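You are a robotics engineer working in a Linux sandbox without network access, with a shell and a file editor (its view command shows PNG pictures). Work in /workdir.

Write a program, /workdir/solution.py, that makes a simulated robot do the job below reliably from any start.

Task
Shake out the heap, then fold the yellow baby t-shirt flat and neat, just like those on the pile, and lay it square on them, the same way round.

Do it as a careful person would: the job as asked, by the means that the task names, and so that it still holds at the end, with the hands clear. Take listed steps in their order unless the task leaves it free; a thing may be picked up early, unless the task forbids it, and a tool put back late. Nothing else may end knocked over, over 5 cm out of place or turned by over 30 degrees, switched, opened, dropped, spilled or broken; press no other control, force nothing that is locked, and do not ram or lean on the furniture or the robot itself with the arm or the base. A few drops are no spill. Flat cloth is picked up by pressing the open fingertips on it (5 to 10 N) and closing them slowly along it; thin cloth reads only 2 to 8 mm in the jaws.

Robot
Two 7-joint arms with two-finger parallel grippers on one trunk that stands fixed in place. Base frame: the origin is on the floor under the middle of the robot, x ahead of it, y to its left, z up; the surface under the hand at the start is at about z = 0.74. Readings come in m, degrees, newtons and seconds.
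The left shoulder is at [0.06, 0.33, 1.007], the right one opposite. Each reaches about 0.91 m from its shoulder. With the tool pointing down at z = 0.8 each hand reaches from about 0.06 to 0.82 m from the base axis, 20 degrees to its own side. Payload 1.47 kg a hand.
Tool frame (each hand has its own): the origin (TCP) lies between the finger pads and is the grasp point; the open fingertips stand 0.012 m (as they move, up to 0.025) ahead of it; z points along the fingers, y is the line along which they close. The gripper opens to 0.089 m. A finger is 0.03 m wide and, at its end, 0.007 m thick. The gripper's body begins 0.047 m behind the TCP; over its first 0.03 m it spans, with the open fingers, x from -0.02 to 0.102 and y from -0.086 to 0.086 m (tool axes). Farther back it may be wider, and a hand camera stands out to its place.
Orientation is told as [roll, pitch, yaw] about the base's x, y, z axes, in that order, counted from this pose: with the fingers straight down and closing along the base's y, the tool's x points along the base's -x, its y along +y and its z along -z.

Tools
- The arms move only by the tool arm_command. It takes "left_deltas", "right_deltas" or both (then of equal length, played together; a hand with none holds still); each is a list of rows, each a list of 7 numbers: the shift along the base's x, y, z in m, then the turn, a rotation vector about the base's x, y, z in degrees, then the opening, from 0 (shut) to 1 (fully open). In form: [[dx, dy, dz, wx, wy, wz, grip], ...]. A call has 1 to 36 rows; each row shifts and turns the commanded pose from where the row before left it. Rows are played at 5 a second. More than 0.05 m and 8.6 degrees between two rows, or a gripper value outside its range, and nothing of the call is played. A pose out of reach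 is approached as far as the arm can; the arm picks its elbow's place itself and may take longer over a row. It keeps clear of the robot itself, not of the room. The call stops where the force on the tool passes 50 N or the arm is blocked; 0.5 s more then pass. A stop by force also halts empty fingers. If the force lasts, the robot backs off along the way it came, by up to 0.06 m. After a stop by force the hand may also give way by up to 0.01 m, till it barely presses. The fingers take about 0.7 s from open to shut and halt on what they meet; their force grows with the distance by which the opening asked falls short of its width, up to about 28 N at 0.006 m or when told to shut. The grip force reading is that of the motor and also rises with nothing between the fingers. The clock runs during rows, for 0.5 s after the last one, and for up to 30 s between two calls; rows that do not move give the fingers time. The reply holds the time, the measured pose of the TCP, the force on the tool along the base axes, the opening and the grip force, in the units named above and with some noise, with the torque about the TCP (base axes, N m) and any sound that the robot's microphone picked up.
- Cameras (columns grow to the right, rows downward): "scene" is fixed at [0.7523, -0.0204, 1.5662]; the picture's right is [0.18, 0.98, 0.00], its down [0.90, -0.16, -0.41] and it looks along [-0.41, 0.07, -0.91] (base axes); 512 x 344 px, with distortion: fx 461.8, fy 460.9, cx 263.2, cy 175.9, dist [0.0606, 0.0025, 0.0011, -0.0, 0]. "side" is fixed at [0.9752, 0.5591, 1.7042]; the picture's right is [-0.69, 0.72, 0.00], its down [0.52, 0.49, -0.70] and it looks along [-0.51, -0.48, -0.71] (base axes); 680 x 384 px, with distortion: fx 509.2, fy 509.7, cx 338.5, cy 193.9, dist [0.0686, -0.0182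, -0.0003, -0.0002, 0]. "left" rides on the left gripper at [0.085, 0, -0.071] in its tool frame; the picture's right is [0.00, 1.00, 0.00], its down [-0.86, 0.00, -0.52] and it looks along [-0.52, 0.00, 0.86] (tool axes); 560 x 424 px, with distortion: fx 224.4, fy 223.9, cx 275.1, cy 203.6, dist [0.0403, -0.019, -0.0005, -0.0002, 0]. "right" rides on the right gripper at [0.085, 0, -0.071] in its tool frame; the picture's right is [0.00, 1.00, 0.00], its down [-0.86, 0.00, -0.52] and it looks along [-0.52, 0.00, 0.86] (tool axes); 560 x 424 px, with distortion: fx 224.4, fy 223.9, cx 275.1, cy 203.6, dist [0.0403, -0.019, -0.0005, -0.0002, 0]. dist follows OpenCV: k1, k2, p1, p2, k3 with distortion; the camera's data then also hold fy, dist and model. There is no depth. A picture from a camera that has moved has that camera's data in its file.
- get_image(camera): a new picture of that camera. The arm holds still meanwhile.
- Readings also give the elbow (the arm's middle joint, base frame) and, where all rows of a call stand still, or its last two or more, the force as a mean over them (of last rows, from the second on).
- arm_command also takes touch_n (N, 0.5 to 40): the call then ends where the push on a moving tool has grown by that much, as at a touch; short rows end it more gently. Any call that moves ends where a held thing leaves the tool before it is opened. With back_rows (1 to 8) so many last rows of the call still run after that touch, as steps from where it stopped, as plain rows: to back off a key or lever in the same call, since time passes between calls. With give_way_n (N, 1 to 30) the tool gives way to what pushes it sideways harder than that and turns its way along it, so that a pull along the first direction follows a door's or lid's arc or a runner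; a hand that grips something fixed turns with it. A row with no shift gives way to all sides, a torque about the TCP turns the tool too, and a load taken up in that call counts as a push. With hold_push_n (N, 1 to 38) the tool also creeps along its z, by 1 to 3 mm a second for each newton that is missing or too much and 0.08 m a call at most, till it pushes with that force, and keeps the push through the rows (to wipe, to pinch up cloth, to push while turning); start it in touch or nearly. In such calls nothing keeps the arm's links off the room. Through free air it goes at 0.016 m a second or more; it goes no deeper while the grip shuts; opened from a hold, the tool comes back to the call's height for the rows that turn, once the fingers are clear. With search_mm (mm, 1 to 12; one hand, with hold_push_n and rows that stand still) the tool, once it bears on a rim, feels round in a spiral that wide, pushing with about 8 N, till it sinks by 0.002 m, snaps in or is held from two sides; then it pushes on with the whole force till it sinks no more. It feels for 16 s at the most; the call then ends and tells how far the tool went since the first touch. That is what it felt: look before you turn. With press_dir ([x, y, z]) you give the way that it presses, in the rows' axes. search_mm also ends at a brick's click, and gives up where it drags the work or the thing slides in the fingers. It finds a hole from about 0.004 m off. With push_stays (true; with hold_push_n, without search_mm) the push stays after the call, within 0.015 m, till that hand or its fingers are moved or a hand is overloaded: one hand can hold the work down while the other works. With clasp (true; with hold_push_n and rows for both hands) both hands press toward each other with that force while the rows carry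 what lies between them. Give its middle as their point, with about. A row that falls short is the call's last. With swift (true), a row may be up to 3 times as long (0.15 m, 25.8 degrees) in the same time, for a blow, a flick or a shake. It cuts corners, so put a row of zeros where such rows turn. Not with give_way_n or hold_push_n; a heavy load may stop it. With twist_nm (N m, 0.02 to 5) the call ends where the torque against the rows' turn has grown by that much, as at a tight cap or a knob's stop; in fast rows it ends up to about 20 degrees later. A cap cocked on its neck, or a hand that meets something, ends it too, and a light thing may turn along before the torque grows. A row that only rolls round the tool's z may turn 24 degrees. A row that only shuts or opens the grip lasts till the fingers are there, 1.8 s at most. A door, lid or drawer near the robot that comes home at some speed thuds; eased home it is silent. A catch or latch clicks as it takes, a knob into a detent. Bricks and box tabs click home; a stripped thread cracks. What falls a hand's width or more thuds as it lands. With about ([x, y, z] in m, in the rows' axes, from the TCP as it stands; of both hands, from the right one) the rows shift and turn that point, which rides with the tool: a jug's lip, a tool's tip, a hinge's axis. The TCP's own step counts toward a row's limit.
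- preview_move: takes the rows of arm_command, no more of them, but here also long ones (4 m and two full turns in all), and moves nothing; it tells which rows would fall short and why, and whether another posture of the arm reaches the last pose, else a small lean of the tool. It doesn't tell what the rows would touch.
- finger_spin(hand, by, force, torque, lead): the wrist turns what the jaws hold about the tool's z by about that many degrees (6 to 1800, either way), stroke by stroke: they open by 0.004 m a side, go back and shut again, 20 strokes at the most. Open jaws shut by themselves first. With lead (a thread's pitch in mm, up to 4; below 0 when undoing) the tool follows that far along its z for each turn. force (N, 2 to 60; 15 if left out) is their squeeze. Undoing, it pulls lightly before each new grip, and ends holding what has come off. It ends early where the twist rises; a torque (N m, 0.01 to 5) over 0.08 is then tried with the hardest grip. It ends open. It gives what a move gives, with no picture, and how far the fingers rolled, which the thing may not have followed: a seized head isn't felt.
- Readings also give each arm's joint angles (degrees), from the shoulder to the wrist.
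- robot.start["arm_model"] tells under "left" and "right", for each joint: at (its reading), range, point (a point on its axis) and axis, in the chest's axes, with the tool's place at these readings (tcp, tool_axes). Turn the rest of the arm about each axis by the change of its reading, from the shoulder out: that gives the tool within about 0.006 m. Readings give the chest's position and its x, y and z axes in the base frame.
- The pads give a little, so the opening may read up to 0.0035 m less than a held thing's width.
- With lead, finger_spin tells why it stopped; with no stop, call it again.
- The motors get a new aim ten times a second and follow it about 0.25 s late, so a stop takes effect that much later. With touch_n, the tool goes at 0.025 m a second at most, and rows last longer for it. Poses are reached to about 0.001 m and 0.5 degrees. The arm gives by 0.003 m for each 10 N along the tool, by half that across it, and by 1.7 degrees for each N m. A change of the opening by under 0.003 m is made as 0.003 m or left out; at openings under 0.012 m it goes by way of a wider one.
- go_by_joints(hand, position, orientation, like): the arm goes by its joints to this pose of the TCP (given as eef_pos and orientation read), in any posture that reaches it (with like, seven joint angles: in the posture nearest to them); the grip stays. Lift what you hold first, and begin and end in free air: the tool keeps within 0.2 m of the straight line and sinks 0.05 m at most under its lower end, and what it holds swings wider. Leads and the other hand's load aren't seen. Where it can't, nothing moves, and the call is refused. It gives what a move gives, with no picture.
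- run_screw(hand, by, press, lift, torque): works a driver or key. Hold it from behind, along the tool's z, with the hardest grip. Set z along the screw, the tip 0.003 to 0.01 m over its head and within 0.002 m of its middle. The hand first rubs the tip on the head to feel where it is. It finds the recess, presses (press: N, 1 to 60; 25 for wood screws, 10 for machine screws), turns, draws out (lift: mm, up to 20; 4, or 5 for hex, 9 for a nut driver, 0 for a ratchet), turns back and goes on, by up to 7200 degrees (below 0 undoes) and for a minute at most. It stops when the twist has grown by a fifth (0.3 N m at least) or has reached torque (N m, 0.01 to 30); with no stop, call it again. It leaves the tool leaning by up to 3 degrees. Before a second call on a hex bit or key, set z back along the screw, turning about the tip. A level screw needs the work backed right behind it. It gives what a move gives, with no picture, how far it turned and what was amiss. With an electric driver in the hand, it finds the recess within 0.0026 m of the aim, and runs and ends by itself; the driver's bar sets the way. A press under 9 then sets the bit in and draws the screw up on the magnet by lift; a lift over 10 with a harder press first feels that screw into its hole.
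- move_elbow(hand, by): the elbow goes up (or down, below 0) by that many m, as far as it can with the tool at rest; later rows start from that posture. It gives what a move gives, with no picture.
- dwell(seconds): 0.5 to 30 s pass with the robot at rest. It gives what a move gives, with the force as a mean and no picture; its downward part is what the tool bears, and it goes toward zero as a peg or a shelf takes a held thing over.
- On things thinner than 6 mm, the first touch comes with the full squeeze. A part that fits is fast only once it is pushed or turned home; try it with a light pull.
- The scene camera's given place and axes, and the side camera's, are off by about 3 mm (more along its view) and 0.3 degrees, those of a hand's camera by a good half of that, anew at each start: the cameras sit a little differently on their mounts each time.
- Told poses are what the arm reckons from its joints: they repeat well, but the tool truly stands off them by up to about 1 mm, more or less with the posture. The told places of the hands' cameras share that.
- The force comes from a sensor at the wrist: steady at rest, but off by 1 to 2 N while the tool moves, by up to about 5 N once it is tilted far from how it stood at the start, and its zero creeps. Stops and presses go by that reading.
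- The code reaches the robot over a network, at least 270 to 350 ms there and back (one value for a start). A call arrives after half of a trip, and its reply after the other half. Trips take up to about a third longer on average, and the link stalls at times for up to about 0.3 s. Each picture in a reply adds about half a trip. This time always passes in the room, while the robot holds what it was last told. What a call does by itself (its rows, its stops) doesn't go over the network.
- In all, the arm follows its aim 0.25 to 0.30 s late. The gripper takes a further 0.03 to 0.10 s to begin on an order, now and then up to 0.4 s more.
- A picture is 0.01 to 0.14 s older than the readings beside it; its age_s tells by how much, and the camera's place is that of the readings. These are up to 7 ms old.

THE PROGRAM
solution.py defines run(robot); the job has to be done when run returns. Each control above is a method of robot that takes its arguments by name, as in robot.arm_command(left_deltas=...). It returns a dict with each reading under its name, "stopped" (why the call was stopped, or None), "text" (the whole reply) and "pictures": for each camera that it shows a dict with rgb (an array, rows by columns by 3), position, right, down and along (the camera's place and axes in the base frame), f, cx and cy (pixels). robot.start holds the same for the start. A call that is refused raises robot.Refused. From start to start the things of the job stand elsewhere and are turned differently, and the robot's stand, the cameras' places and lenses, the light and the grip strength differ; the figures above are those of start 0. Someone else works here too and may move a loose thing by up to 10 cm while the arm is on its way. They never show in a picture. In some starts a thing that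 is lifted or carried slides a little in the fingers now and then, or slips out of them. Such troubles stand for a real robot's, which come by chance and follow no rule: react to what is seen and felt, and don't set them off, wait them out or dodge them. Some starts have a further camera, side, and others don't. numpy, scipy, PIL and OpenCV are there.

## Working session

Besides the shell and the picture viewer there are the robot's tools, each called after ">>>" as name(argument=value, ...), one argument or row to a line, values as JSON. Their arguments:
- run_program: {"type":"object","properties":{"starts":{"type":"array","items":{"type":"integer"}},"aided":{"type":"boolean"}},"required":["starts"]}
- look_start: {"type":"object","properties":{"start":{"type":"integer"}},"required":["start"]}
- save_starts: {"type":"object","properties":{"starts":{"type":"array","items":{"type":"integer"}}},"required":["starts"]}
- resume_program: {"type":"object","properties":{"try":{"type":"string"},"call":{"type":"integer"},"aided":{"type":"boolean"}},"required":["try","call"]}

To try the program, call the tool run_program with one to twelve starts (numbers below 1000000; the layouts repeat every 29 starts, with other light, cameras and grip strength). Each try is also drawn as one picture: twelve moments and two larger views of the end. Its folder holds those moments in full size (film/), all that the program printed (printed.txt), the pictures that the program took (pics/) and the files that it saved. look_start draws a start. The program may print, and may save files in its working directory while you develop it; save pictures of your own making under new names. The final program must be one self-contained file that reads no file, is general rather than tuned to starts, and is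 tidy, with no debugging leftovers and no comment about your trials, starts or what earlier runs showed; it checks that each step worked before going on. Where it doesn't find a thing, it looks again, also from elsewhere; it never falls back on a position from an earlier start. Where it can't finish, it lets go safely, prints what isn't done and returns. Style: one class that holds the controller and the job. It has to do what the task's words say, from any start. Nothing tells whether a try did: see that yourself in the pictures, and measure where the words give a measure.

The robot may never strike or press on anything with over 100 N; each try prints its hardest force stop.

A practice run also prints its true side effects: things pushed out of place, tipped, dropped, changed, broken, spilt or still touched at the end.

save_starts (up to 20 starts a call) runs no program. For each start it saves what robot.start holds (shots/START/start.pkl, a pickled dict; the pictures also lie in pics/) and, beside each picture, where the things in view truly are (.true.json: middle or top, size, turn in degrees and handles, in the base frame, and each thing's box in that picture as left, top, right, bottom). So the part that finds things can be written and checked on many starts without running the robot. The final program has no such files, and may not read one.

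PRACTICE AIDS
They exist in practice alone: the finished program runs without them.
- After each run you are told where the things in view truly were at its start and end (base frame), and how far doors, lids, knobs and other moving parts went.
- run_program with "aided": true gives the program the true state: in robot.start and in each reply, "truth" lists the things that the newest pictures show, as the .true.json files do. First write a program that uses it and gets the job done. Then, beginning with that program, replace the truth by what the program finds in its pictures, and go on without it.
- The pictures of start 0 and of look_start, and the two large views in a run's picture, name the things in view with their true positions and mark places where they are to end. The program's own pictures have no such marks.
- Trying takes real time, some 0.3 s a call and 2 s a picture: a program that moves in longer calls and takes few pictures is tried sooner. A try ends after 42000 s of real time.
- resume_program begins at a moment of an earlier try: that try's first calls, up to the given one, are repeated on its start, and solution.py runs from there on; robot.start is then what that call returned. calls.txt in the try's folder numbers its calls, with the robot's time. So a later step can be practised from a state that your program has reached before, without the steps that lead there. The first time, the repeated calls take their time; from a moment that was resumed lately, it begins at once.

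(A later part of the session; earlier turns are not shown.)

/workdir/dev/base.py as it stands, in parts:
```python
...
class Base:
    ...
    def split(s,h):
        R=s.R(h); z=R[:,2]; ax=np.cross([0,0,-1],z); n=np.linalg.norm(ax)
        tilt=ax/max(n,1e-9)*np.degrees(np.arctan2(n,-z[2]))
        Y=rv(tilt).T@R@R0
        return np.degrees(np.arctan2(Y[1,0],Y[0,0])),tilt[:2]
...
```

View /workdir/viz/b.jpg

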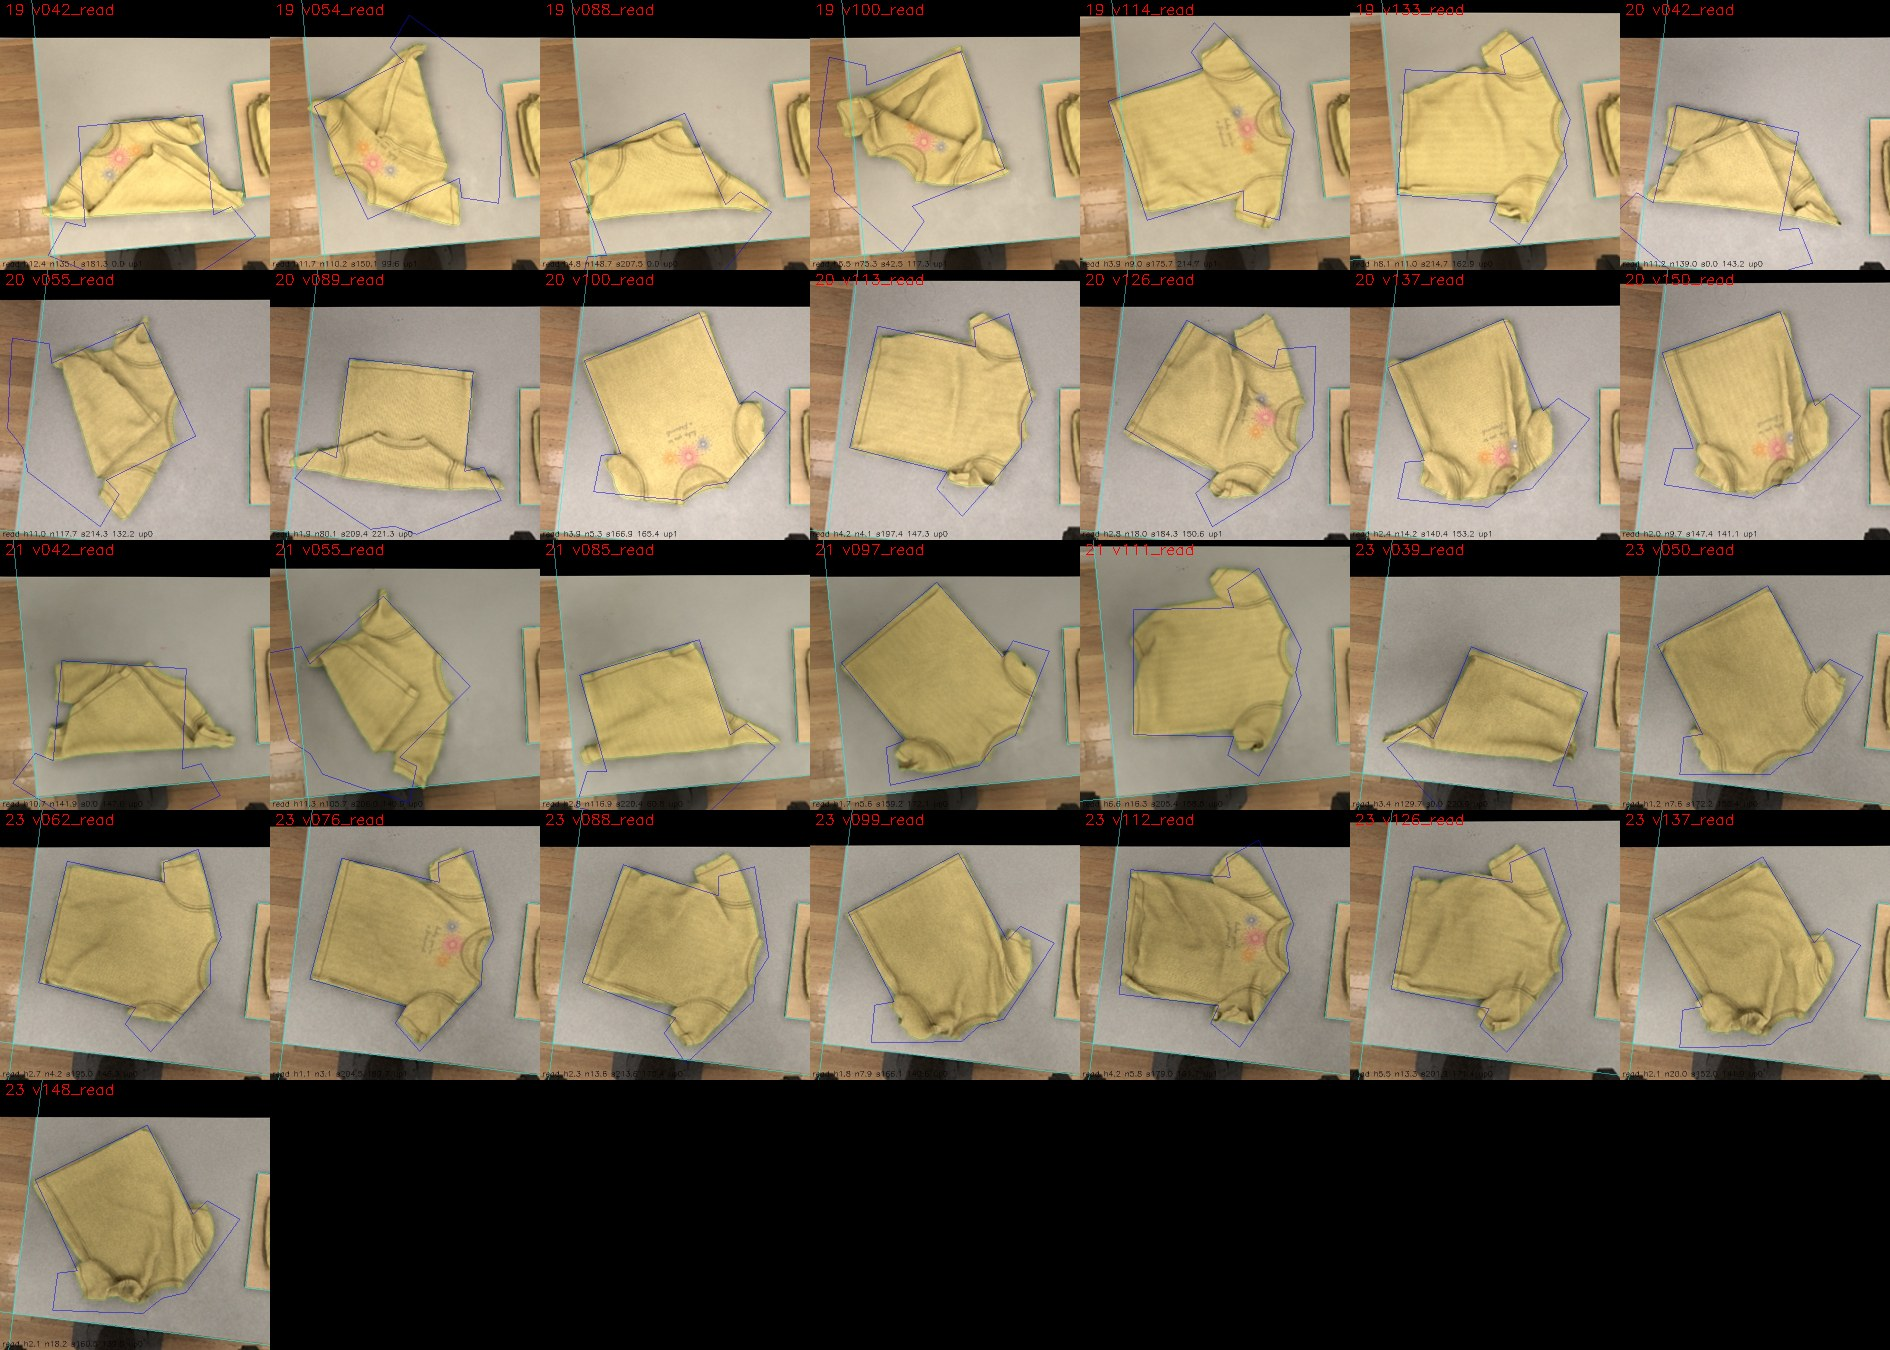

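View /workdir/viz/a.jpg

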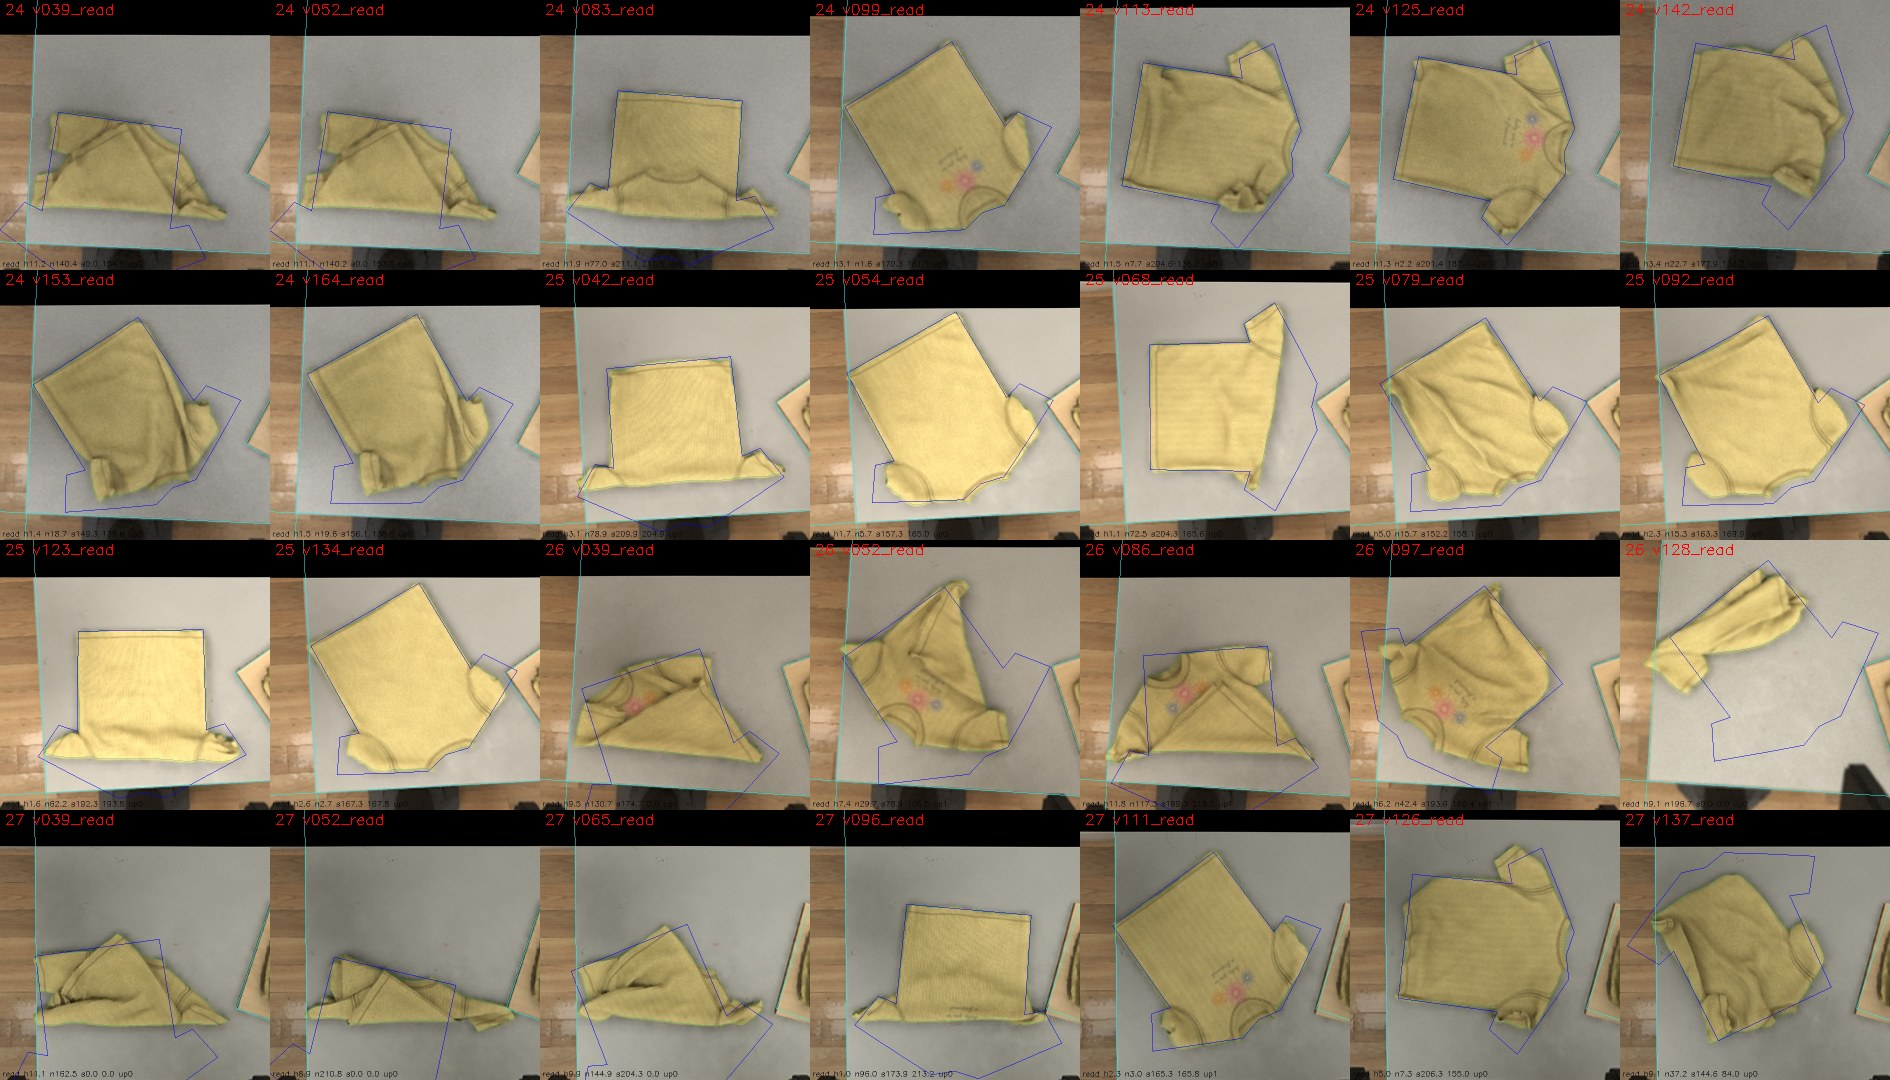

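```bash
cd /workdir; cat > dev/t15.py <<'E'
import re,ast,numpy as np,cv2,glob
ims=[]
for n,k in ((7,53),(11,53),(12,94),(18,116),(20,100),(21,97),(23,50),(24,99),(25,54),(25,134),(27,111)):
    L=open('/workdir/runs/021_start%d/log.txt'%n).read().split('\n')
    i=[i for i,l in enumerate(L) if l.startswith('[%d] pic'%k)][0]
    t=ast.literal_eval(L[i][L[i].index('{'):]); fr=ast.literal_eval(L[i+1][L[i+1].index('['):])
    a=np.radians(fr[2]); R=np.array([[np.cos(a),np.sin(a)],[-np.sin(a),np.cos(a)]])
    c=np.array(t['own_corners']); print(n,k,np.c_[(c[:,:2]-fr[:2])@R.T,c[:,2]-.74].round(3).tolist(),t['top_z'],t['lies_open'])
    im=cv2.imread('/workdir/runs/021_start%d/v%03d_read.jpg'%(n,k)); ims.append(cv2.resize(im[220:500,130:500],None,fx=1.27,fy=1.27,interpolation=cv2.INTER_CUBIC))
ims+=[ims[0]*0]*(-len(ims)%4)
cv2.imwrite('/workdir/viz/a.jpg',np.vstack([np.hstack(ims[i:i+4]) for i in range(0,len(ims),4)]),[1,88])
E
python3 dev/t15.py; ls runs | cut -d_ -f1 | uniq -c | tr '\n' ' '; grep -n "shoulder" dev/core_008.py dev/core_020.py | head -20
```

```text
7 53 [[0.008, 0.128, 0.002], [0.01, -0.117, 0.009], [0.233, -0.135, 0.001], [0.233, 0.13, 0.001]] 0.773 0.92
11 53 [[0.005, -0.132, 0.002], [0.001, 0.114, 0.014], [0.213, 0.138, 0.001], [0.222, -0.121, 0.001]] 0.77 0.9
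12 94 [[0.002, 0.13, 0.002], [0.001, -0.122, 0.006], [0.265, -0.147, 0.001], [0.225, 0.114, 0.001]] 0.781 0.9
18 116 [[0.007, 0.124, 0.002], [0.017, -0.112, 0.004], [0.244, -0.149, 0.003], [0.23, 0.116, 0.001]] 0.768 0.9
20 100 [[0.004, 0.137, 0.004], [0.002, -0.122, 0.008], [0.231, -0.134, 0.001], [0.232, 0.135, 0.001]] 0.772 0.92
21 97 [[0.007, -0.133, 0.006], [0.003, 0.12, 0.005], [0.216, 0.132, 0.001], [0.245, -0.167, 0.006]] 0.777 0.9
23 50 [[0.012, -0.129, 0.008], [0.002, 0.119, 0.008], [0.241, 0.158, 0.001], [0.214, -0.107, 0.001]] 0.772 0.88
24 99 [[-0.005, 0.127, 0.003], [-0.004, -0.124, 0.009], [0.219, -0.131, 0.001], [0.213, 0.12, 0.006]] 0.775 0.9
25 54 [[0.011, -0.133, 0.005], [0.007, 0.126, 0.005], [0.238, 0.125, 0.001], [0.235, -0.141, 0.001]] 0.776 0.92
25 134 [[0.001, -0.134, 0.002], [0.003, 0.119, 0.002], [0.241, 0.14, 0.001], [0.225, -0.13, 0.001]] 0.771 0.9
27 111 [[0.001, 0.128, 0.002], [0.001, -0.123, 0.01], [0.228, -0.146, 0.001], [0.259, 0.143, 0.001]] 0.776 0.91
      1 004       1 005       3 006       1 007      12 008      12 009       1 010       1 011       6 012       1 013       1 014       1 015       1 016       1 017       1 018       1 019      12 020      12 021 dev/core_008.py:75:        """Distance from shoulder to wrist; the arm is straight at 0.649 m."""
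dev/core_008.py:518:        """Spread the shirt by a pair of points at its hem or its shoulders, on the same face or the other."""
dev/core_020.py:82:        """Distance from shoulder to wrist with the fingers along given directions; the arm is straight at 0.649 m."""
dev/core_020.py:261:        """Move through free air; an empty arm that falls short, or has wound up its shoulder, changes its posture."""
dev/core_020.py:785:        """Fold the hem up to the shoulders."""
```

View /workdir/viz/a.jpg

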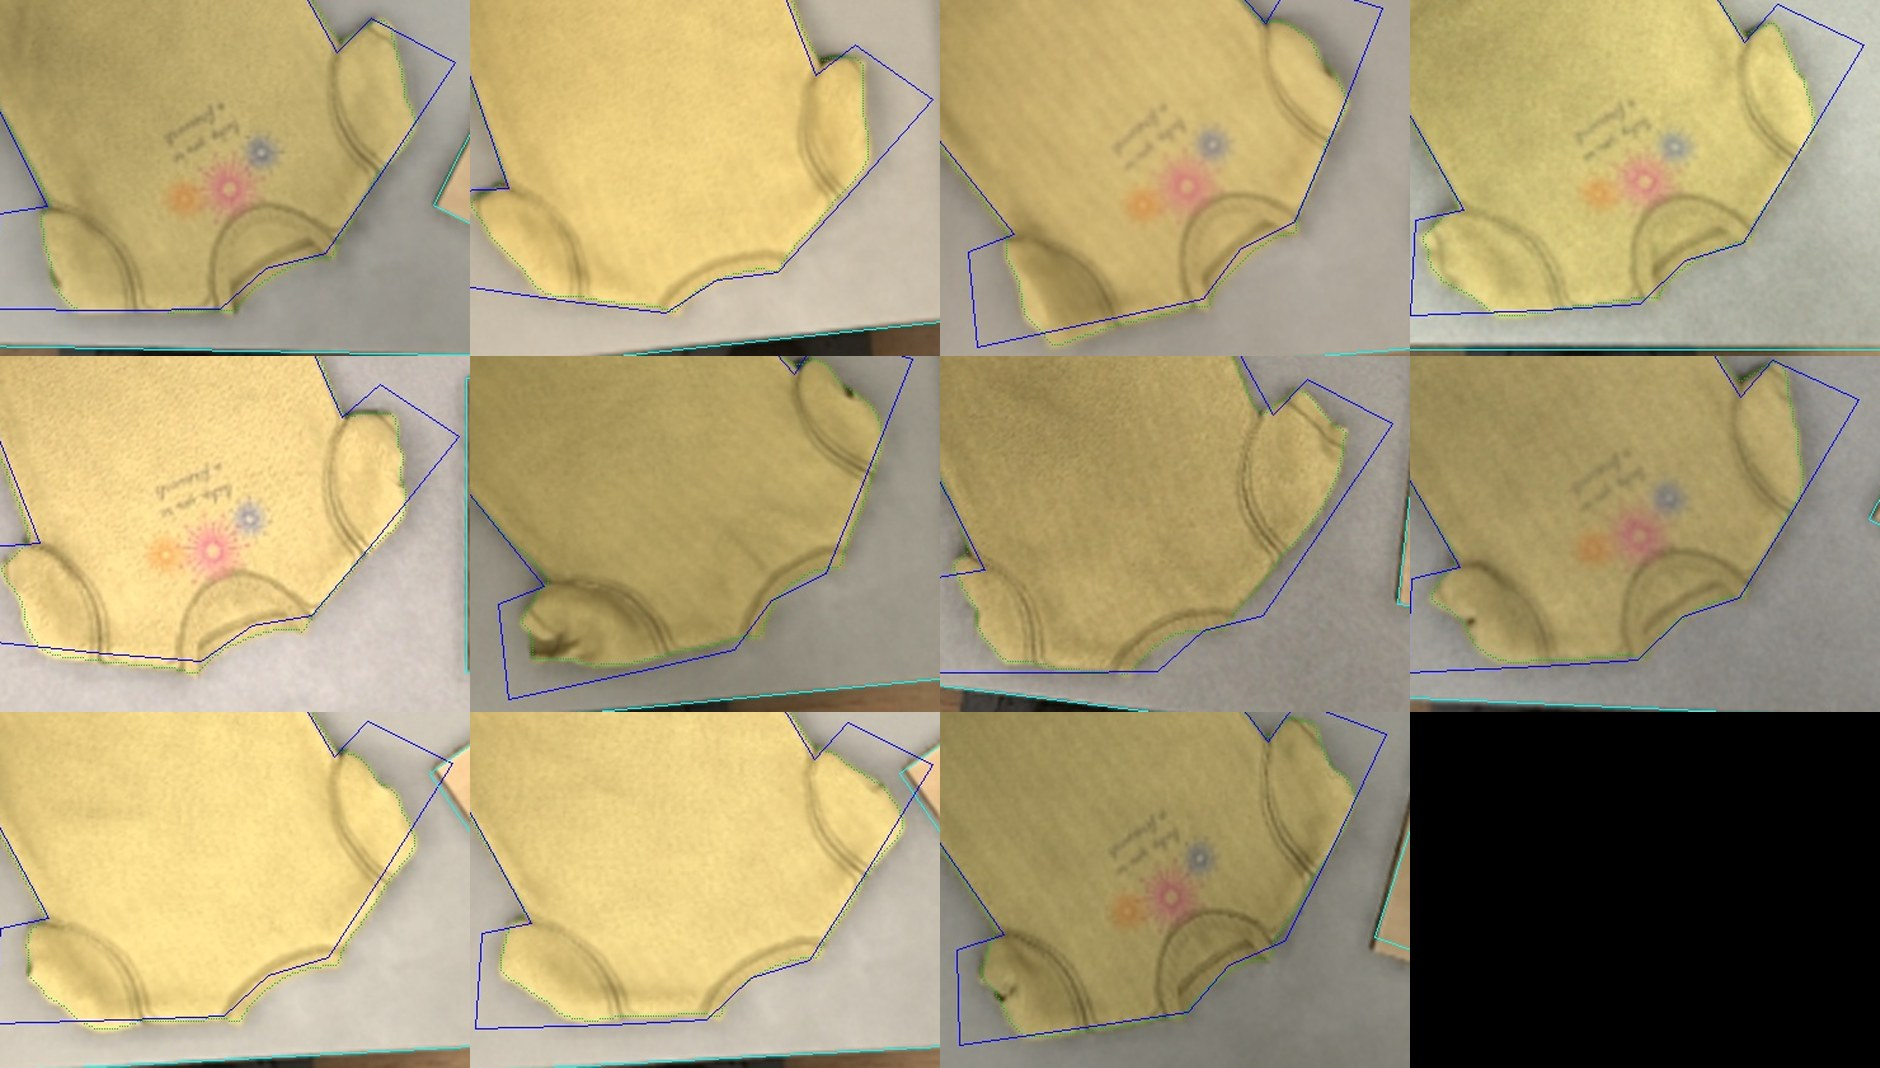

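```bash
cd /workdir; cat > dev/t16.py <<'E'
import re,ast,numpy as np,cv2,glob,os
ims=[]
for d in sorted(glob.glob('/workdir/runs/021_*')):
    L=open(d+'/log.txt').read().split('\n'); k=0; ev=[]
    for l in L:
        m=re.match(r'\[(\d+)\]',l)
        if m: k=int(m[1])
        elif 'STEP' in l: ev.append((l.split()[1],k))
        elif l.strip().startswith('pinch'): ev.append(('p',k))
    for i,e in enumerate(ev):
        if e[0]=='heap' and [x[0] for x in ev[i+1:i+4]]==['p']*3 and len(ev)>i+4:
            a=cv2.imread(d+'/v%03d_pinch.jpg'%ev[i+3][1])[130:410,40:500]; b=cv2.imread(d+'/v%03d_read.jpg'%ev[i+4][1])
            a=cv2.resize(a,(375,228)); b=cv2.resize(b[140:460],(110,65)); a[:65,-110:]=b
            cv2.putText(a,'%s %d'%(d.split('start')[1],ev[i+3][1]),(2,14),0,0.45,(0,0,255),1); ims.append(a)
ims+=[ims[0]*0]*(-len(ims)%5)
cv2.imwrite('/workdir/viz/a.jpg',np.vstack([np.hstack(ims[i:i+5]) for i in range(0,len(ims),5)]),[1,88])
E
python3 dev/t16.py; grep -A14 "^\[64\]" runs/021_start11/log.txt | cut -c1-330
```

```text
[64] pic left {'own_corners': [[0.418, 0.308, 0.742], [0.662, 0.319, 0.748], [0.697, 0.101, 0.741], [0.444, 0.122, 0.755]], 'neck': [0.546, 0.197, 0.742], 'lies_open': 0.61, 'top_z': 0.788}
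    read h1.8 n99.7 s174.4 145.6 up0 [0.545, 0.317, 272.742]
    STEP hem t174
    pinch {'left': [[0.438, 0.298], [-0.999, -0.048], 0.045], 'right': [[0.654, 0.308], [0.999, 0.048], 0.045]}
[65] pinch/pinch/travel w2705 t178.1 L [0.399, 0.296, 0.838] [0, 24, -177] F[-1.3, -0.2, 0.0] g0.0452 j[27, -32, -59, 53] R [0.603, 0.282, 0.831] [0, 36, -152] F[0.0, 0.5, 0.6] g0.0456 j[64, -25, 10, 24]
[66] lay_flat/pinch/pinch w2721 t180.6 L [0.426, 0.298, 0.774] [0, 24, -177] F[-1.2, 0.3, 0.2] g0.0452 j[10, -16, -124, 123] R [0.63, 0.294, 0.789] [0, 36, -152] F[0.2, 0.6, 0.6] g0.0456 j[55, -24, 9, 27]
    ! right hand out of reach, approached as far as the arm can: row 4 (row 4: the arm is stretched; short by 0.019 m and 0.0 degrees)
[67] lay_flat/pinch/pinch w2734 t181.9 L [0.427, 0.296, 0.775] [0, 24, -177] F[-1.2, 0.2, 0.0] g0.0452 j[9, -14, -126, 125] R [0.629, 0.295, 0.788] [0, 36, -152] F[0.1, 0.7, 0.7] g0.0456 j[55, -24, 9, 27]
    ! right hand out of reach, approached as far as the arm can: row 1 (row 1: the arm is stretched; short by 0.018 m and 0.0 degrees)
    LETGO the cloth is out of reach @ lay_flat/pinch/pinch
[68] lay_flat/let_go/let_go w2752 t184.3 L [0.427, 0.296, 0.845] [0, 24, -177] F[-1.0, 0.2, -0.1] g0.0452 j[34, -38, -56, 50] R [0.629, 0.295, 0.788] [0, 36, -152] F[0.1, 0.5, 0.7] g0.0456 j[55, -24, 9, 27]
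[69] lay_flat/let_go/let_go w2756 t186.2 L [0.427, 0.297, 0.845] [0, 24, -177] F[-1.0, 0.2, 0.1] g0.0452 j[34, -38, -56, 51] R [0.629, 0.294, 0.856] [0, 36, -152] F[-0.1, 0.8, 0.0] g0.0456 j[56, -20, 4, 26]
[70] look/look/travel w2763 t191.3 L [0.461, 0.211, 1.131] [0, 14, -180] F[-0.9, -0.2, 0.5] g0.0884 j[56, -28, -19, 31] R [0.381, -0.344, 1.022] [0, 0, 135] F[-0.1, 0.5, -0.6] g0.0456 j[44, -35, -22, 64]
[71] pic left {'own_corners': [[0.418, 0.308, 0.742], [0.662, 0.319, 0.748], [0.697, 0.101, 0.741], [0.444, 0.122, 0.755]], 'neck': [0.546, 0.197, 0.742], 'lies_open': 0.61, 'top_z': 0.788}
    read h1.8 n99.7 s174.8 146.8 up0 [0.545, 0.317, 272.643]
```

View /workdir/viz/a.jpg

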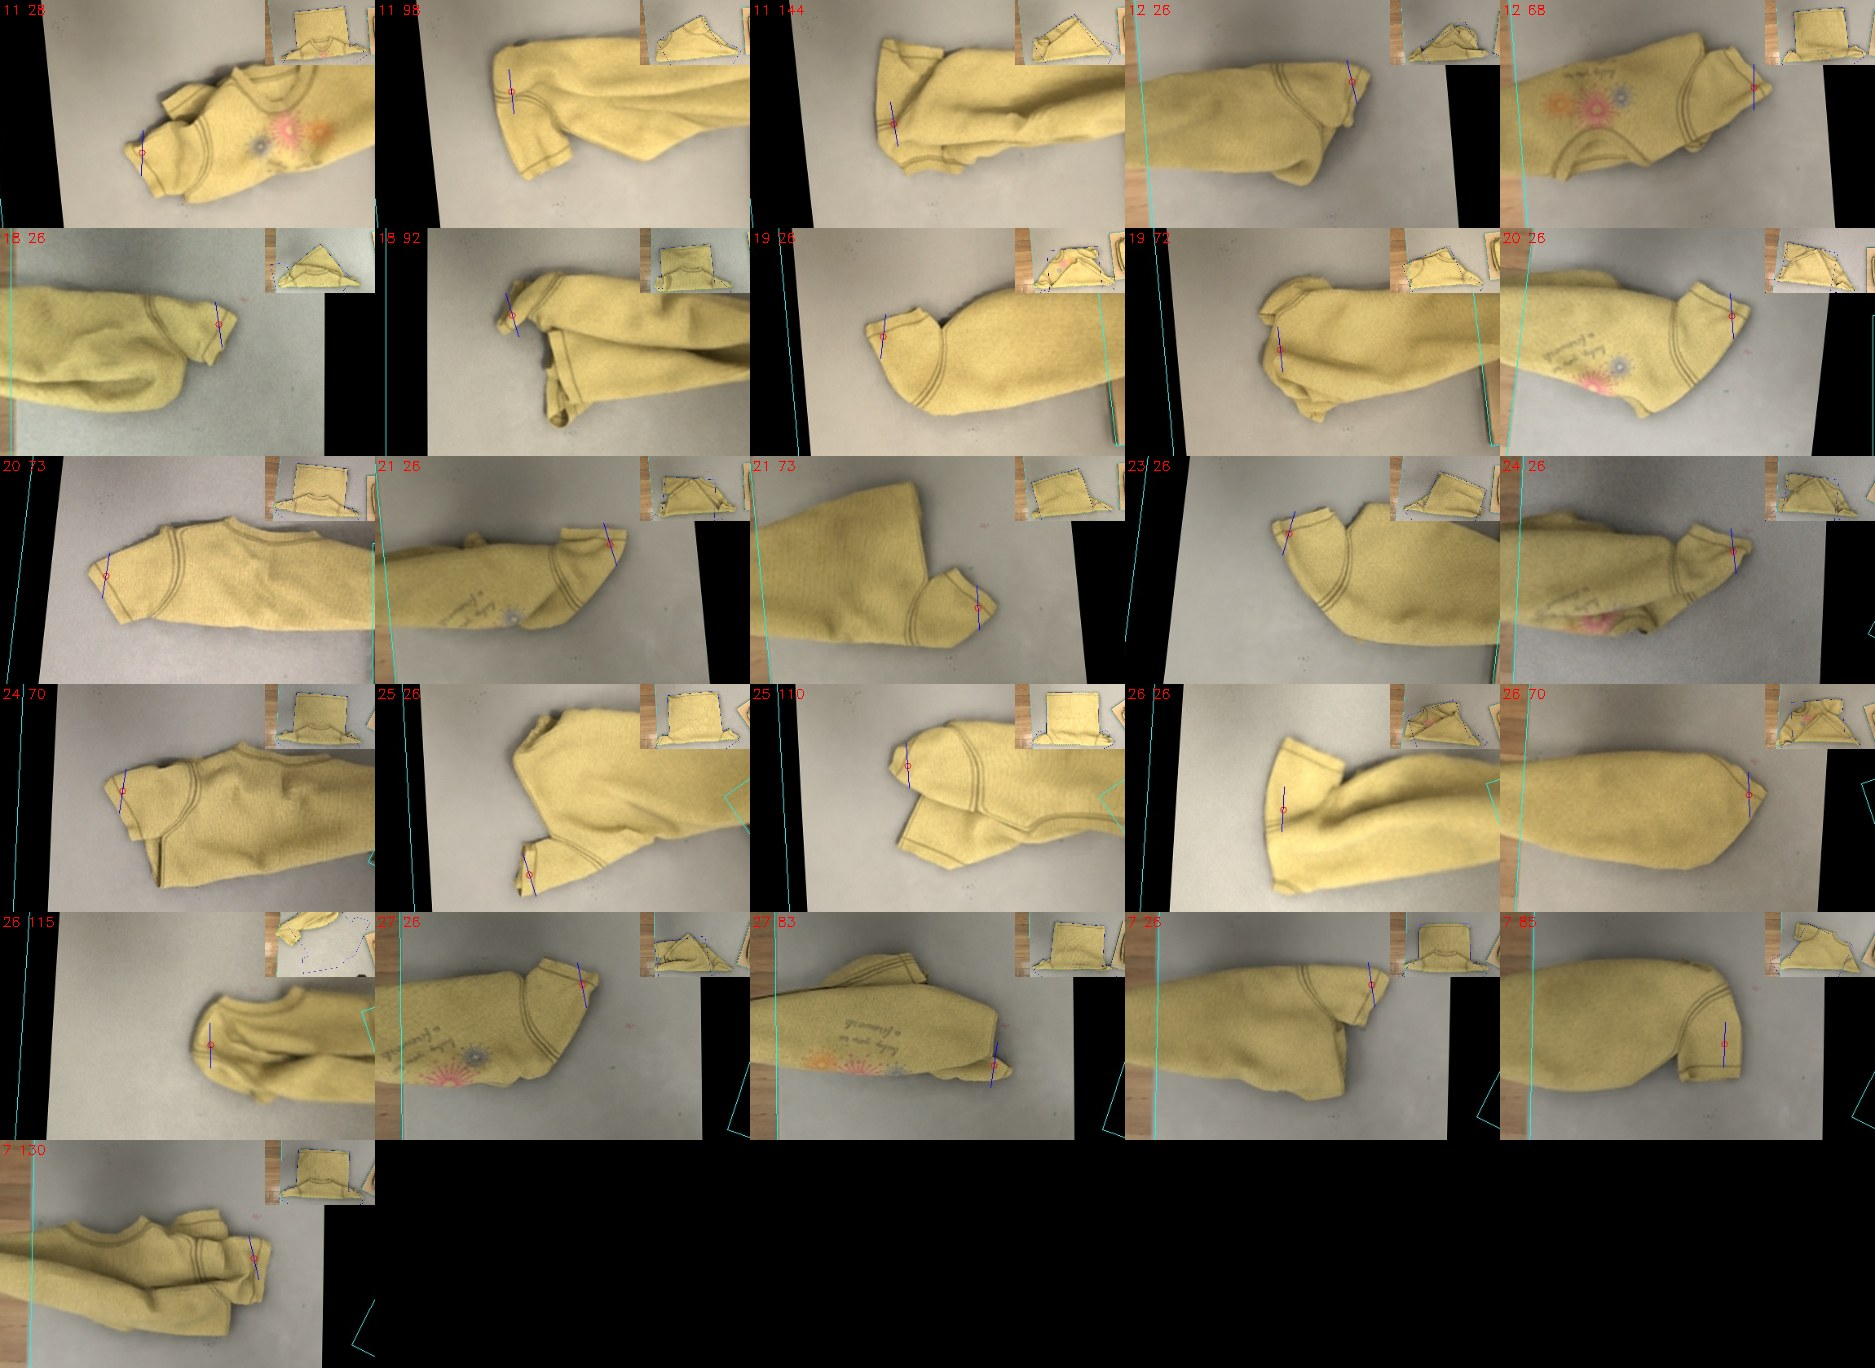

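```bash
cd /workdir; sed -n 1,75p runs/021_start7/log.txt | grep -v "pic " | sed -E 's/F\[[^]]*\]//g; s/ w[0-9]+//' | cut -c1-215; cat dev/panto2.py | head -50
```

```text
[1] look/look/travel t3.3 L [0.38, 0.449, 1.02] [0, 0, -135]  g0.0889 j[8, -23, -12, 36] R [0.435, -0.15, 1.13] [0, 14, 180]  g0.0889 j[69, -30, -22, 43]
[3] look/look/travel t6.1 L [0.38, 0.45, 1.02] [0, 0, -135]  g0.0889 j[8, -24, -12, 36] R [0.431, -0.348, 1.07] [0, 14, 180]  g0.0889 j[57, -41, -36, 29]
[5] look/look/travel t8.8 L [0.325, 0.046, 1.131] [0, 14, 180]  g0.0889 j[31, 17, -3, 47] R [0.38, -0.45, 1.02] [0, 0, 135]  g0.0889 j[42, -46, -30, 54]
    survey pile [  0.496  -0.353 -26.887] [0.165 0.155] true [([0.498, -0.354, 0.779], -25.0)] spot [ 0.558 -0.01 ] edges [(89, np.float64(0.192)), (179, np.float64(-0.333))]
[7] look/look/travel t11.3 L [0.379, 0.446, 1.02] [0, 0, -135]  g0.0889 j[7, -22, -11, 36] R [0.472, -0.007, 1.13] [0, 14, -180]  g0.0889 j[72, -30, -9, 43]
    read h24.6 n156.1 s0.0 0.0 up0 [0.513, 0.069, 310.314]
    STEP heap t11
    pinch {'right': [[0.623, -0.046], [0.457, -0.889], 0.055]}
[9] pinch/pinch/travel t14.4 L [0.381, 0.445, 1.02] [0, 0, -135]  g0.0889 j[7, -22, -11, 36] R [0.625, -0.049, 0.843] [0, 0, 117]  g0.0547 j[50, -33, 25, 76]
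[10] pick_up/pinch/pinch t16.8 L [0.381, 0.445, 1.02] [0, 0, -135]  g0.0889 j[7, -22, -11, 36] R [0.623, -0.047, 0.769] [0, 0, 117]  g0.0547 j[49, -30, 28, 74]
[11] pick_up/pinch/pinch t24.7 L [0.381, 0.445, 1.02] [0, 0, -135]  g0.0889 j[7, -22, -11, 36] R [0.625, -0.045, 0.767] [-1, 0, 118]  g0.0068 j[49, -29, 28, 73]
[12] lay_flat/pick_up t26.3 L [0.381, 0.445, 1.02] [0, 0, -135]  g0.0889 j[7, -22, -11, 36] R [0.623, -0.047, 0.881] [1, 0, 118]  g0.0042 j[50, -32, 22, 77]
[13] shake_out/hang_and_trail/travel t28.6 L [0.38, 0.445, 1.02] [0, 0, -135]  g0.0889 j[7, -22, -11, 35] R [0.557, -0.009, 1.281] [-24, -15, 92]  g0.0042 j[64, -41, 12, 118]
[14] shake_out/hang_and_trail/shake t31.2 L [0.38, 0.445, 1.02] [0, 0, -135]  g0.0889 j[7, -22, -11, 35] R [0.558, -0.01, 1.28] [-24, -15, 92]  g0.0042 j[66, -44, 13, 118]
[15] lay_flat/shake_out/hang_and_trail t35.2 L [0.381, 0.445, 1.02] [0, 0, -135]  g0.0889 j[7, -22, -11, 35] R [0.554, -0.24, 0.889] [0, 0, 89]  g0.0042 j[53, -46, 14, 92]
[16] look/look/travel t37.5 L [0.558, -0.01, 1.003] [0, 4, -91]  g0.0889 j[30, 8, -8, 127] R [0.555, -0.238, 0.89] [0, 0, 89]  g0.0042 j[55, -47, 14, 91]
    pinch {'left': [[0.597, 0.041], [-0.0, 1.0], 0.055]}
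[18] pinch/pinch/travel t40.1 L [0.598, 0.041, 0.842] [0, 0, -90]  g0.0551 j[23, 6, -5, 121] R [0.554, -0.239, 0.89] [0, 0, 89]  g0.0042 j[55, -47, 14, 91]
[19] take_far_end/pinch/pinch t42.4 L [0.596, 0.041, 0.77] [0, 0, -90]  g0.0551 j[24, 6, -5, 121] R [0.554, -0.239, 0.89] [0, 0, 89]  g0.0042 j[55, -47, 14, 91]
[20] take_far_end/pinch/pinch t51.8 L [0.598, 0.039, 0.767] [0, 0, -90]  g0.0046 j[24, 6, -5, 121] R [0.554, -0.239, 0.89] [0, 0, 89]  g0.0042 j[55, -47, 14, 91]
[21] lay_flat/shake_out/release t54.2 L [0.598, 0.039, 0.767] [0, 0, -90]  g0.0046 j[24, 6, -5, 121] R [0.542, -0.239, 0.969] [0, 0, 89]  g0.0703 j[58, -49, 5, 98]
[22] shake_out/hang_and_trail/travel t57.5 L [0.557, -0.009, 1.274] [23, -14, -94]  g0.0046 j[29, 8, -3, 125] R [0.379, -0.455, 1.02] [0, 0, 135]  g0.0703 j[44, -48, -32, 55]
[23] shake_out/hang_and_trail/shake t60.2 L [0.557, -0.008, 1.275] [23, -14, -94]  g0.0046 j[28, 8, -3, 125] R [0.38, -0.455, 1.02] [0, 0, 135]  g0.0703 j[44, -48, -32, 55]
[24] lay_flat/shake_out/hang_and_trail t65.0 L [0.562, 0.22, 0.89] [0, 0, -91]  g0.0042 j[13, 0, 0, 101] R [0.38, -0.455, 1.02] [0, 0, 135]  g0.0703 j[44, -48, -32, 55]
[25] look/look/travel t67.7 L [0.563, 0.22, 0.89] [0, 0, -91]  g0.0042 j[13, 0, 0, 101] R [0.558, -0.011, 1.003] [0, 4, 89]  g0.0889 j[58, -34, 12, 117]
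    pinch {'right': [[0.609, -0.082], [0.154, -0.988], 0.055]}
[27] pinch/pinch/travel t70.0 L [0.563, 0.22, 0.89] [0, 0, -91]  g0.0042 j[13, 0, 0, 101] R [0.609, -0.081, 0.841] [0, 0, 99]  g0.0547 j[48, -30, 21, 93]
[28] take_far_end/pinch/pinch t72.3 L [0.562, 0.22, 0.89] [0, 0, -91]  g0.0042 j[13, 0, 0, 101] R [0.608, -0.081, 0.771] [0, 0, 99]  g0.0547 j[46, -27, 24, 91]
[29] take_far_end/pinch/pinch t80.3 L [0.562, 0.22, 0.89] [0, 0, -91]  g0.0042 j[13, 0, 0, 101] R [0.61, -0.08, 0.767] [0, 0, 99]  g0.0057 j[46, -26, 24, 91]
[30] spread/hold_up t83.8 L [0.521, 0.146, 1.204] [0, 0, -91]  g0.0042 j[19, 4, -1, 112] R [0.514, -0.164, 1.2] [0, 0, 89]  g0.0053 j[50, -36, 6, 107]
[31] lay_flat/spread/hold_up t86.4 L [0.521, 0.182, 1.204] [0, 0, -91]  g0.0042 j[16, 2, 0, 107] R [0.514, -0.201, 1.2] [0, 0, 89]  g0.0053 j[48, -37, 4, 104]
[32] lay_flat/spread/hold_up t87.4 L [0.52, 0.178, 1.204] [0, 0, -91]  g0.0042 j[16, 3, 0, 108] R [0.514, -0.197, 1.2] [0, 0, 89]  g0.0053 j[48, -36, 4, 104]
[33] spread/hold_up/shake t90.4 L [0.521, 0.178, 1.204] [0, 0, -91]  g0.0042 j[15, 3, 0, 108] R [0.514, -0.197, 1.2] [0, 0, 89]  g0.0053 j[48, -36, 4, 104]
[34] spread/draw_out t96.5 L [0.418, 0.18, 0.776] [30, 0, -91]  g0.0042 j[98, -67, -4, 130] R [0.413, -0.195, 0.776] [-30, 0, 89]  g0.0053 j[102, -80, -32, 154]
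[35] spread/draw_out/release t98.9 L [0.416, 0.181, 0.856] [30, 0, -91]  g0.0300 j[162, -128, 11, 114] R [0.409, -0.195, 0.855] [-30, 0, 89]  g0.0304 j[172, -149, -27, 142]
[36] look/look/travel t102.2 L [0.38, 0.445, 1.021] [0, 0, -135]  g0.0304 j[128, -154, 14, 12] R [0.474, -0.009, 1.132] [0, 14, -180]  g0.0889 j[147, -103, -13, 45]
[37] look/look/travel/change_posture t106.4 L [0.38, 0.445, 1.02] [0, 0, -135]  g0.0304 j[-20, 0, 0, 26] R [0.474, -0.009, 1.132] [0, 14, -180]  g0.0889 j[147, -103, -13, 45]
[38] look/look/travel/change_posture t109.8 L [0.38, 0.445, 1.02] [0, 0, -135]  g0.0304 j[-20, 0, 0, 26] R [0.472, -0.01, 1.13] [0, 14, -180]  g0.0889 j[132, -89, -10, 44]
    read h2.5 n84.8 s214.6 203.3 up0 [0.63, -0.005, 180.537]
    STEP hem t110
    pinch {'left': [[0.615, 0.103], [-0.009, 1.0], 0.045], 'right': [[0.617, -0.113], [0.009, -1.0], 0.045]}
[40] pinch/pinch/travel t113.0 L [0.614, 0.102, 0.841] [0, 0, -89]  g0.0456 j[5, 22, -14, 122] R [0.616, -0.114, 0.84] [0, 0, 91]  g0.0456 j[163, -130, -37, 133]
[41] lay_flat/pinch/pinch t114.8 L [0.615, 0.102, 0.771] [0, 0, -90]  g0.0456 j[7, 19, -17, 123] R [0.617, -0.114, 0.771] [0, 0, 90]  g0.0456 j[165, -134, -42, 136]
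[42] lay_flat/pinch/pinch t123.0 L [0.616, 0.101, 0.768] [0, 0, -90]  g0.0061 j[7, 18, -17, 123] R [0.617, -0.112, 0.767] [0, 0, 91]  g0.0053 j[165, -134, -43, 136]
[43] spread/hold_up t125.9 L [0.52, 0.089, 1.2] [-1, 0, -91]  g0.0030 j[12, 25, -8, 121] R [0.516, -0.107, 1.2] [0, 0, 89]  g0.0049 j[164, -113, -24, 131]
[44] lay_flat/spread/hold_up t127.9 L [0.52, 0.11, 1.199] [-1, 0, -91]  g0.0030 j[9, 24, -7, 118] R [0.516, -0.127, 1.2] [0, 0, 89]  g0.0049 j[158, -111, -22, 129]
[45] lay_flat/spread/hold_up t128.9 L [0.519, 0.106, 1.199] [-1, 0, -91]  g0.0030 j[9, 24, -7, 119] R [0.515, -0.124, 1.2] [0, 0, 89]  g0.0049 j[158, -112, -22, 129]
[46] spread/hold_up/shake t132.8 L [0.519, 0.107, 1.2] [0, 0, -91]  g0.0030 j[8, 25, -7, 119] R [0.516, -0.124, 1.201] [0, 0, 89]  g0.0053 j[70, -72, 25, 101]
[47] spread/draw_out t138.6 L [0.612, 0.171, 0.776] [-30, 0, -60]  g0.0030 j[-3, 19, 4, 129] R [0.713, -0.036, 0.779] [-5, 0, 119]  g0.0049 j[175, -106, -75, 108]
[48] spread/draw_out/release t140.3 L [0.618, 0.175, 0.786] [-30, 0, -60]  g0.0300 j[-3, 19, 4, 129] R [0.716, -0.035, 0.784] [-5, 0, 119]  g0.0300 j[175, -90, -90, 108]
    ! right hand out of reach, approached as far as the arm can: row 3 (row 3: joint 1 at its end (1 is at the shoulder); short by 0.007 m and 0.0 degrees)
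[49] spread/draw_out/release t142.1 L [0.619, 0.177, 0.806] [-30, 0, -60]  g0.0300 j[-3, 19, 4, 129] R [0.716, -0.035, 0.789] [-5, 0, 119]  g0.0300 j[175, -90, -90, 108]
    ! right hand out of reach, approached as far as the arm can: row 1 (row 1: joint 1 at its end (1 is at the shoulder); short by 0.017 m and 0.0 degrees)
[50] spread/draw_out/release t143.3 L [0.616, 0.177, 0.831] [-30, 0, -60]  g0.0300 j[-3, 19, 5, 130] R [0.715, -0.034, 0.807] [-5, 0, 119]  g0.0300 j[176, -92, -86, 108]
    ! right hand out of reach, approached as far as the arm can: row 1 (row 1: joint 1 at its end (1 is at the shoulder); short by 0.018 m and 0.0 degrees)
[51] look/look/travel t146.6 L [0.379, 0.446, 1.02] [0, 0, -135]  g0.0300 j[-27, 6, 3, 23] R [0.472, -0.009, 1.131] [0, 14, 180]  g0.0885 j[159, -63, -70, 77]
[52] look/look/travel/change_posture t150.0 L [0.38, 0.445, 1.02] [0, 0, -135]  g0.0300 j[-27, 6, 3, 23] R [0.473, -0.009, 1.131] [0, 14, -180]  g0.0885 j[46, -4, -9, 43]
    read h1.6 n3.3 s176.0 153.6 up1 [0.684, 0.072, 207.82]
    STEP side t150
    pinch {'left': [[0.721, -0.042], [0.884, 0.467], 0.036], 'right': [[0.55, -0.18], [-0.884, -0.467], 0.045]}
[54] pinch/pinch/travel t153.9 L [0.696, -0.056, 0.842] [0, 18, -152]  g0.0361 j[26, 24, -40, 76] R [0.532, -0.189, 0.842] [0, 12, -152]  g0.0456 j[31, -14, 10, -19]
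[55] pinch_side/pinch/pinch t156.2 L [0.712, -0.048, 0.773] [0, 18, -152]  g0.0361 j[27, 22, -41, 76] R [0.546, -0.182, 0.774] [0, 12, -152]  g0.0456 j[30, -12, 19, -26]
[56] pinch_side/pinch/pinch t163.4 L [0.712, -0.036, 0.77] [0, 18, -152]  g0.0042 j[24, 21, -41, 78] R [0.541, -0.166, 0.77] [0, 12, -152]  g0.0042 j[31, -11, 19, -25]
[57] lay_across/hold_up t166.0 L [0.542, 0.088, 1.198] [2, 0, -106]  g0.0034 j[9, 29, -12, 106] R [0.49, -0.106, 1.2] [0, 0, -106]  g0.0042 j[39, -13, 2, -48]
[58] lay_flat/lay_across/hold_up t167.6 L [0.547, 0.102, 1.199] [2, 0, -106]  g0.0034 j[8, 29, -11, 104] R [0.486, -0.121, 1.201] [0, 0, -106]  g0.0042 j[38, -14, 1, -49]
[59] lay_flat/lay_across/hold_up t168.6 L [0.547, 0.099, 1.199] [2, 0, -106]  g0.0034 j[8, 29, -12, 105] R [0.487, -0.118, 1.201] [0, 0, -106]  g0.0042 j[38, -14, 1, -49]
[60] lay_across/hold_up/shake t172.2 L [0.547, 0.099, 1.198] [2, 0, -106]  g0.0034 j[7, 30, -12, 105] R [0.487, -0.118, 1.2] [0, 0, -106]  g0.0042 j[37, -12, 1, -49]
def run(robot):
    j=Dev(robot)
    try:
        j.load('009_start9')
        j.travel({h:j.parking(h) for h in SIDE})
        for h in SIDE: j.change_posture(h,j.pose(h))
        def aim(h,tips,lean,cam):
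            a=np.radians(lean); return j.aim(h,np.array(tips),np.array([np.sin(a),0,-np.cos(a)]),np.array([cam,0.]))
        for y in (0.14,-0.1):
          for lc,rc in ((1,1),(-1,1)):
            for rl in (-12,0,15):
                j.travel({'left':[aim('left',[0.36,y,0.86],45,lc)],'right':[aim('right',[0.57,y,0.86],rl,rc)]})
                for ll in (0,15,30,45,55):
                    out=None
                    ways={'left':[aim('left',[0.36,y,0.86],ll,lc)]+[aim('left',[0.57-w,y,0.86],ll,lc) for w in np.arange(0.2,0.03,-0.01)]}
                    p=[j.pose('left')]
                    for w in ways['left']: p.append(j.next_pose('left',p[-1],**w)[0])
                    r=robot.preview_move(left_deltas=[j.row(a,b) for a,b in zip(p,p[1:])])
                    j.say('P',y,lc,rl,ll,round(j.shortfall('right'),3),r['text'][:150].replace('\n',' '))
    except Exception as e:
        j.say(traceback.format_exc()); print('ERR',e)
```

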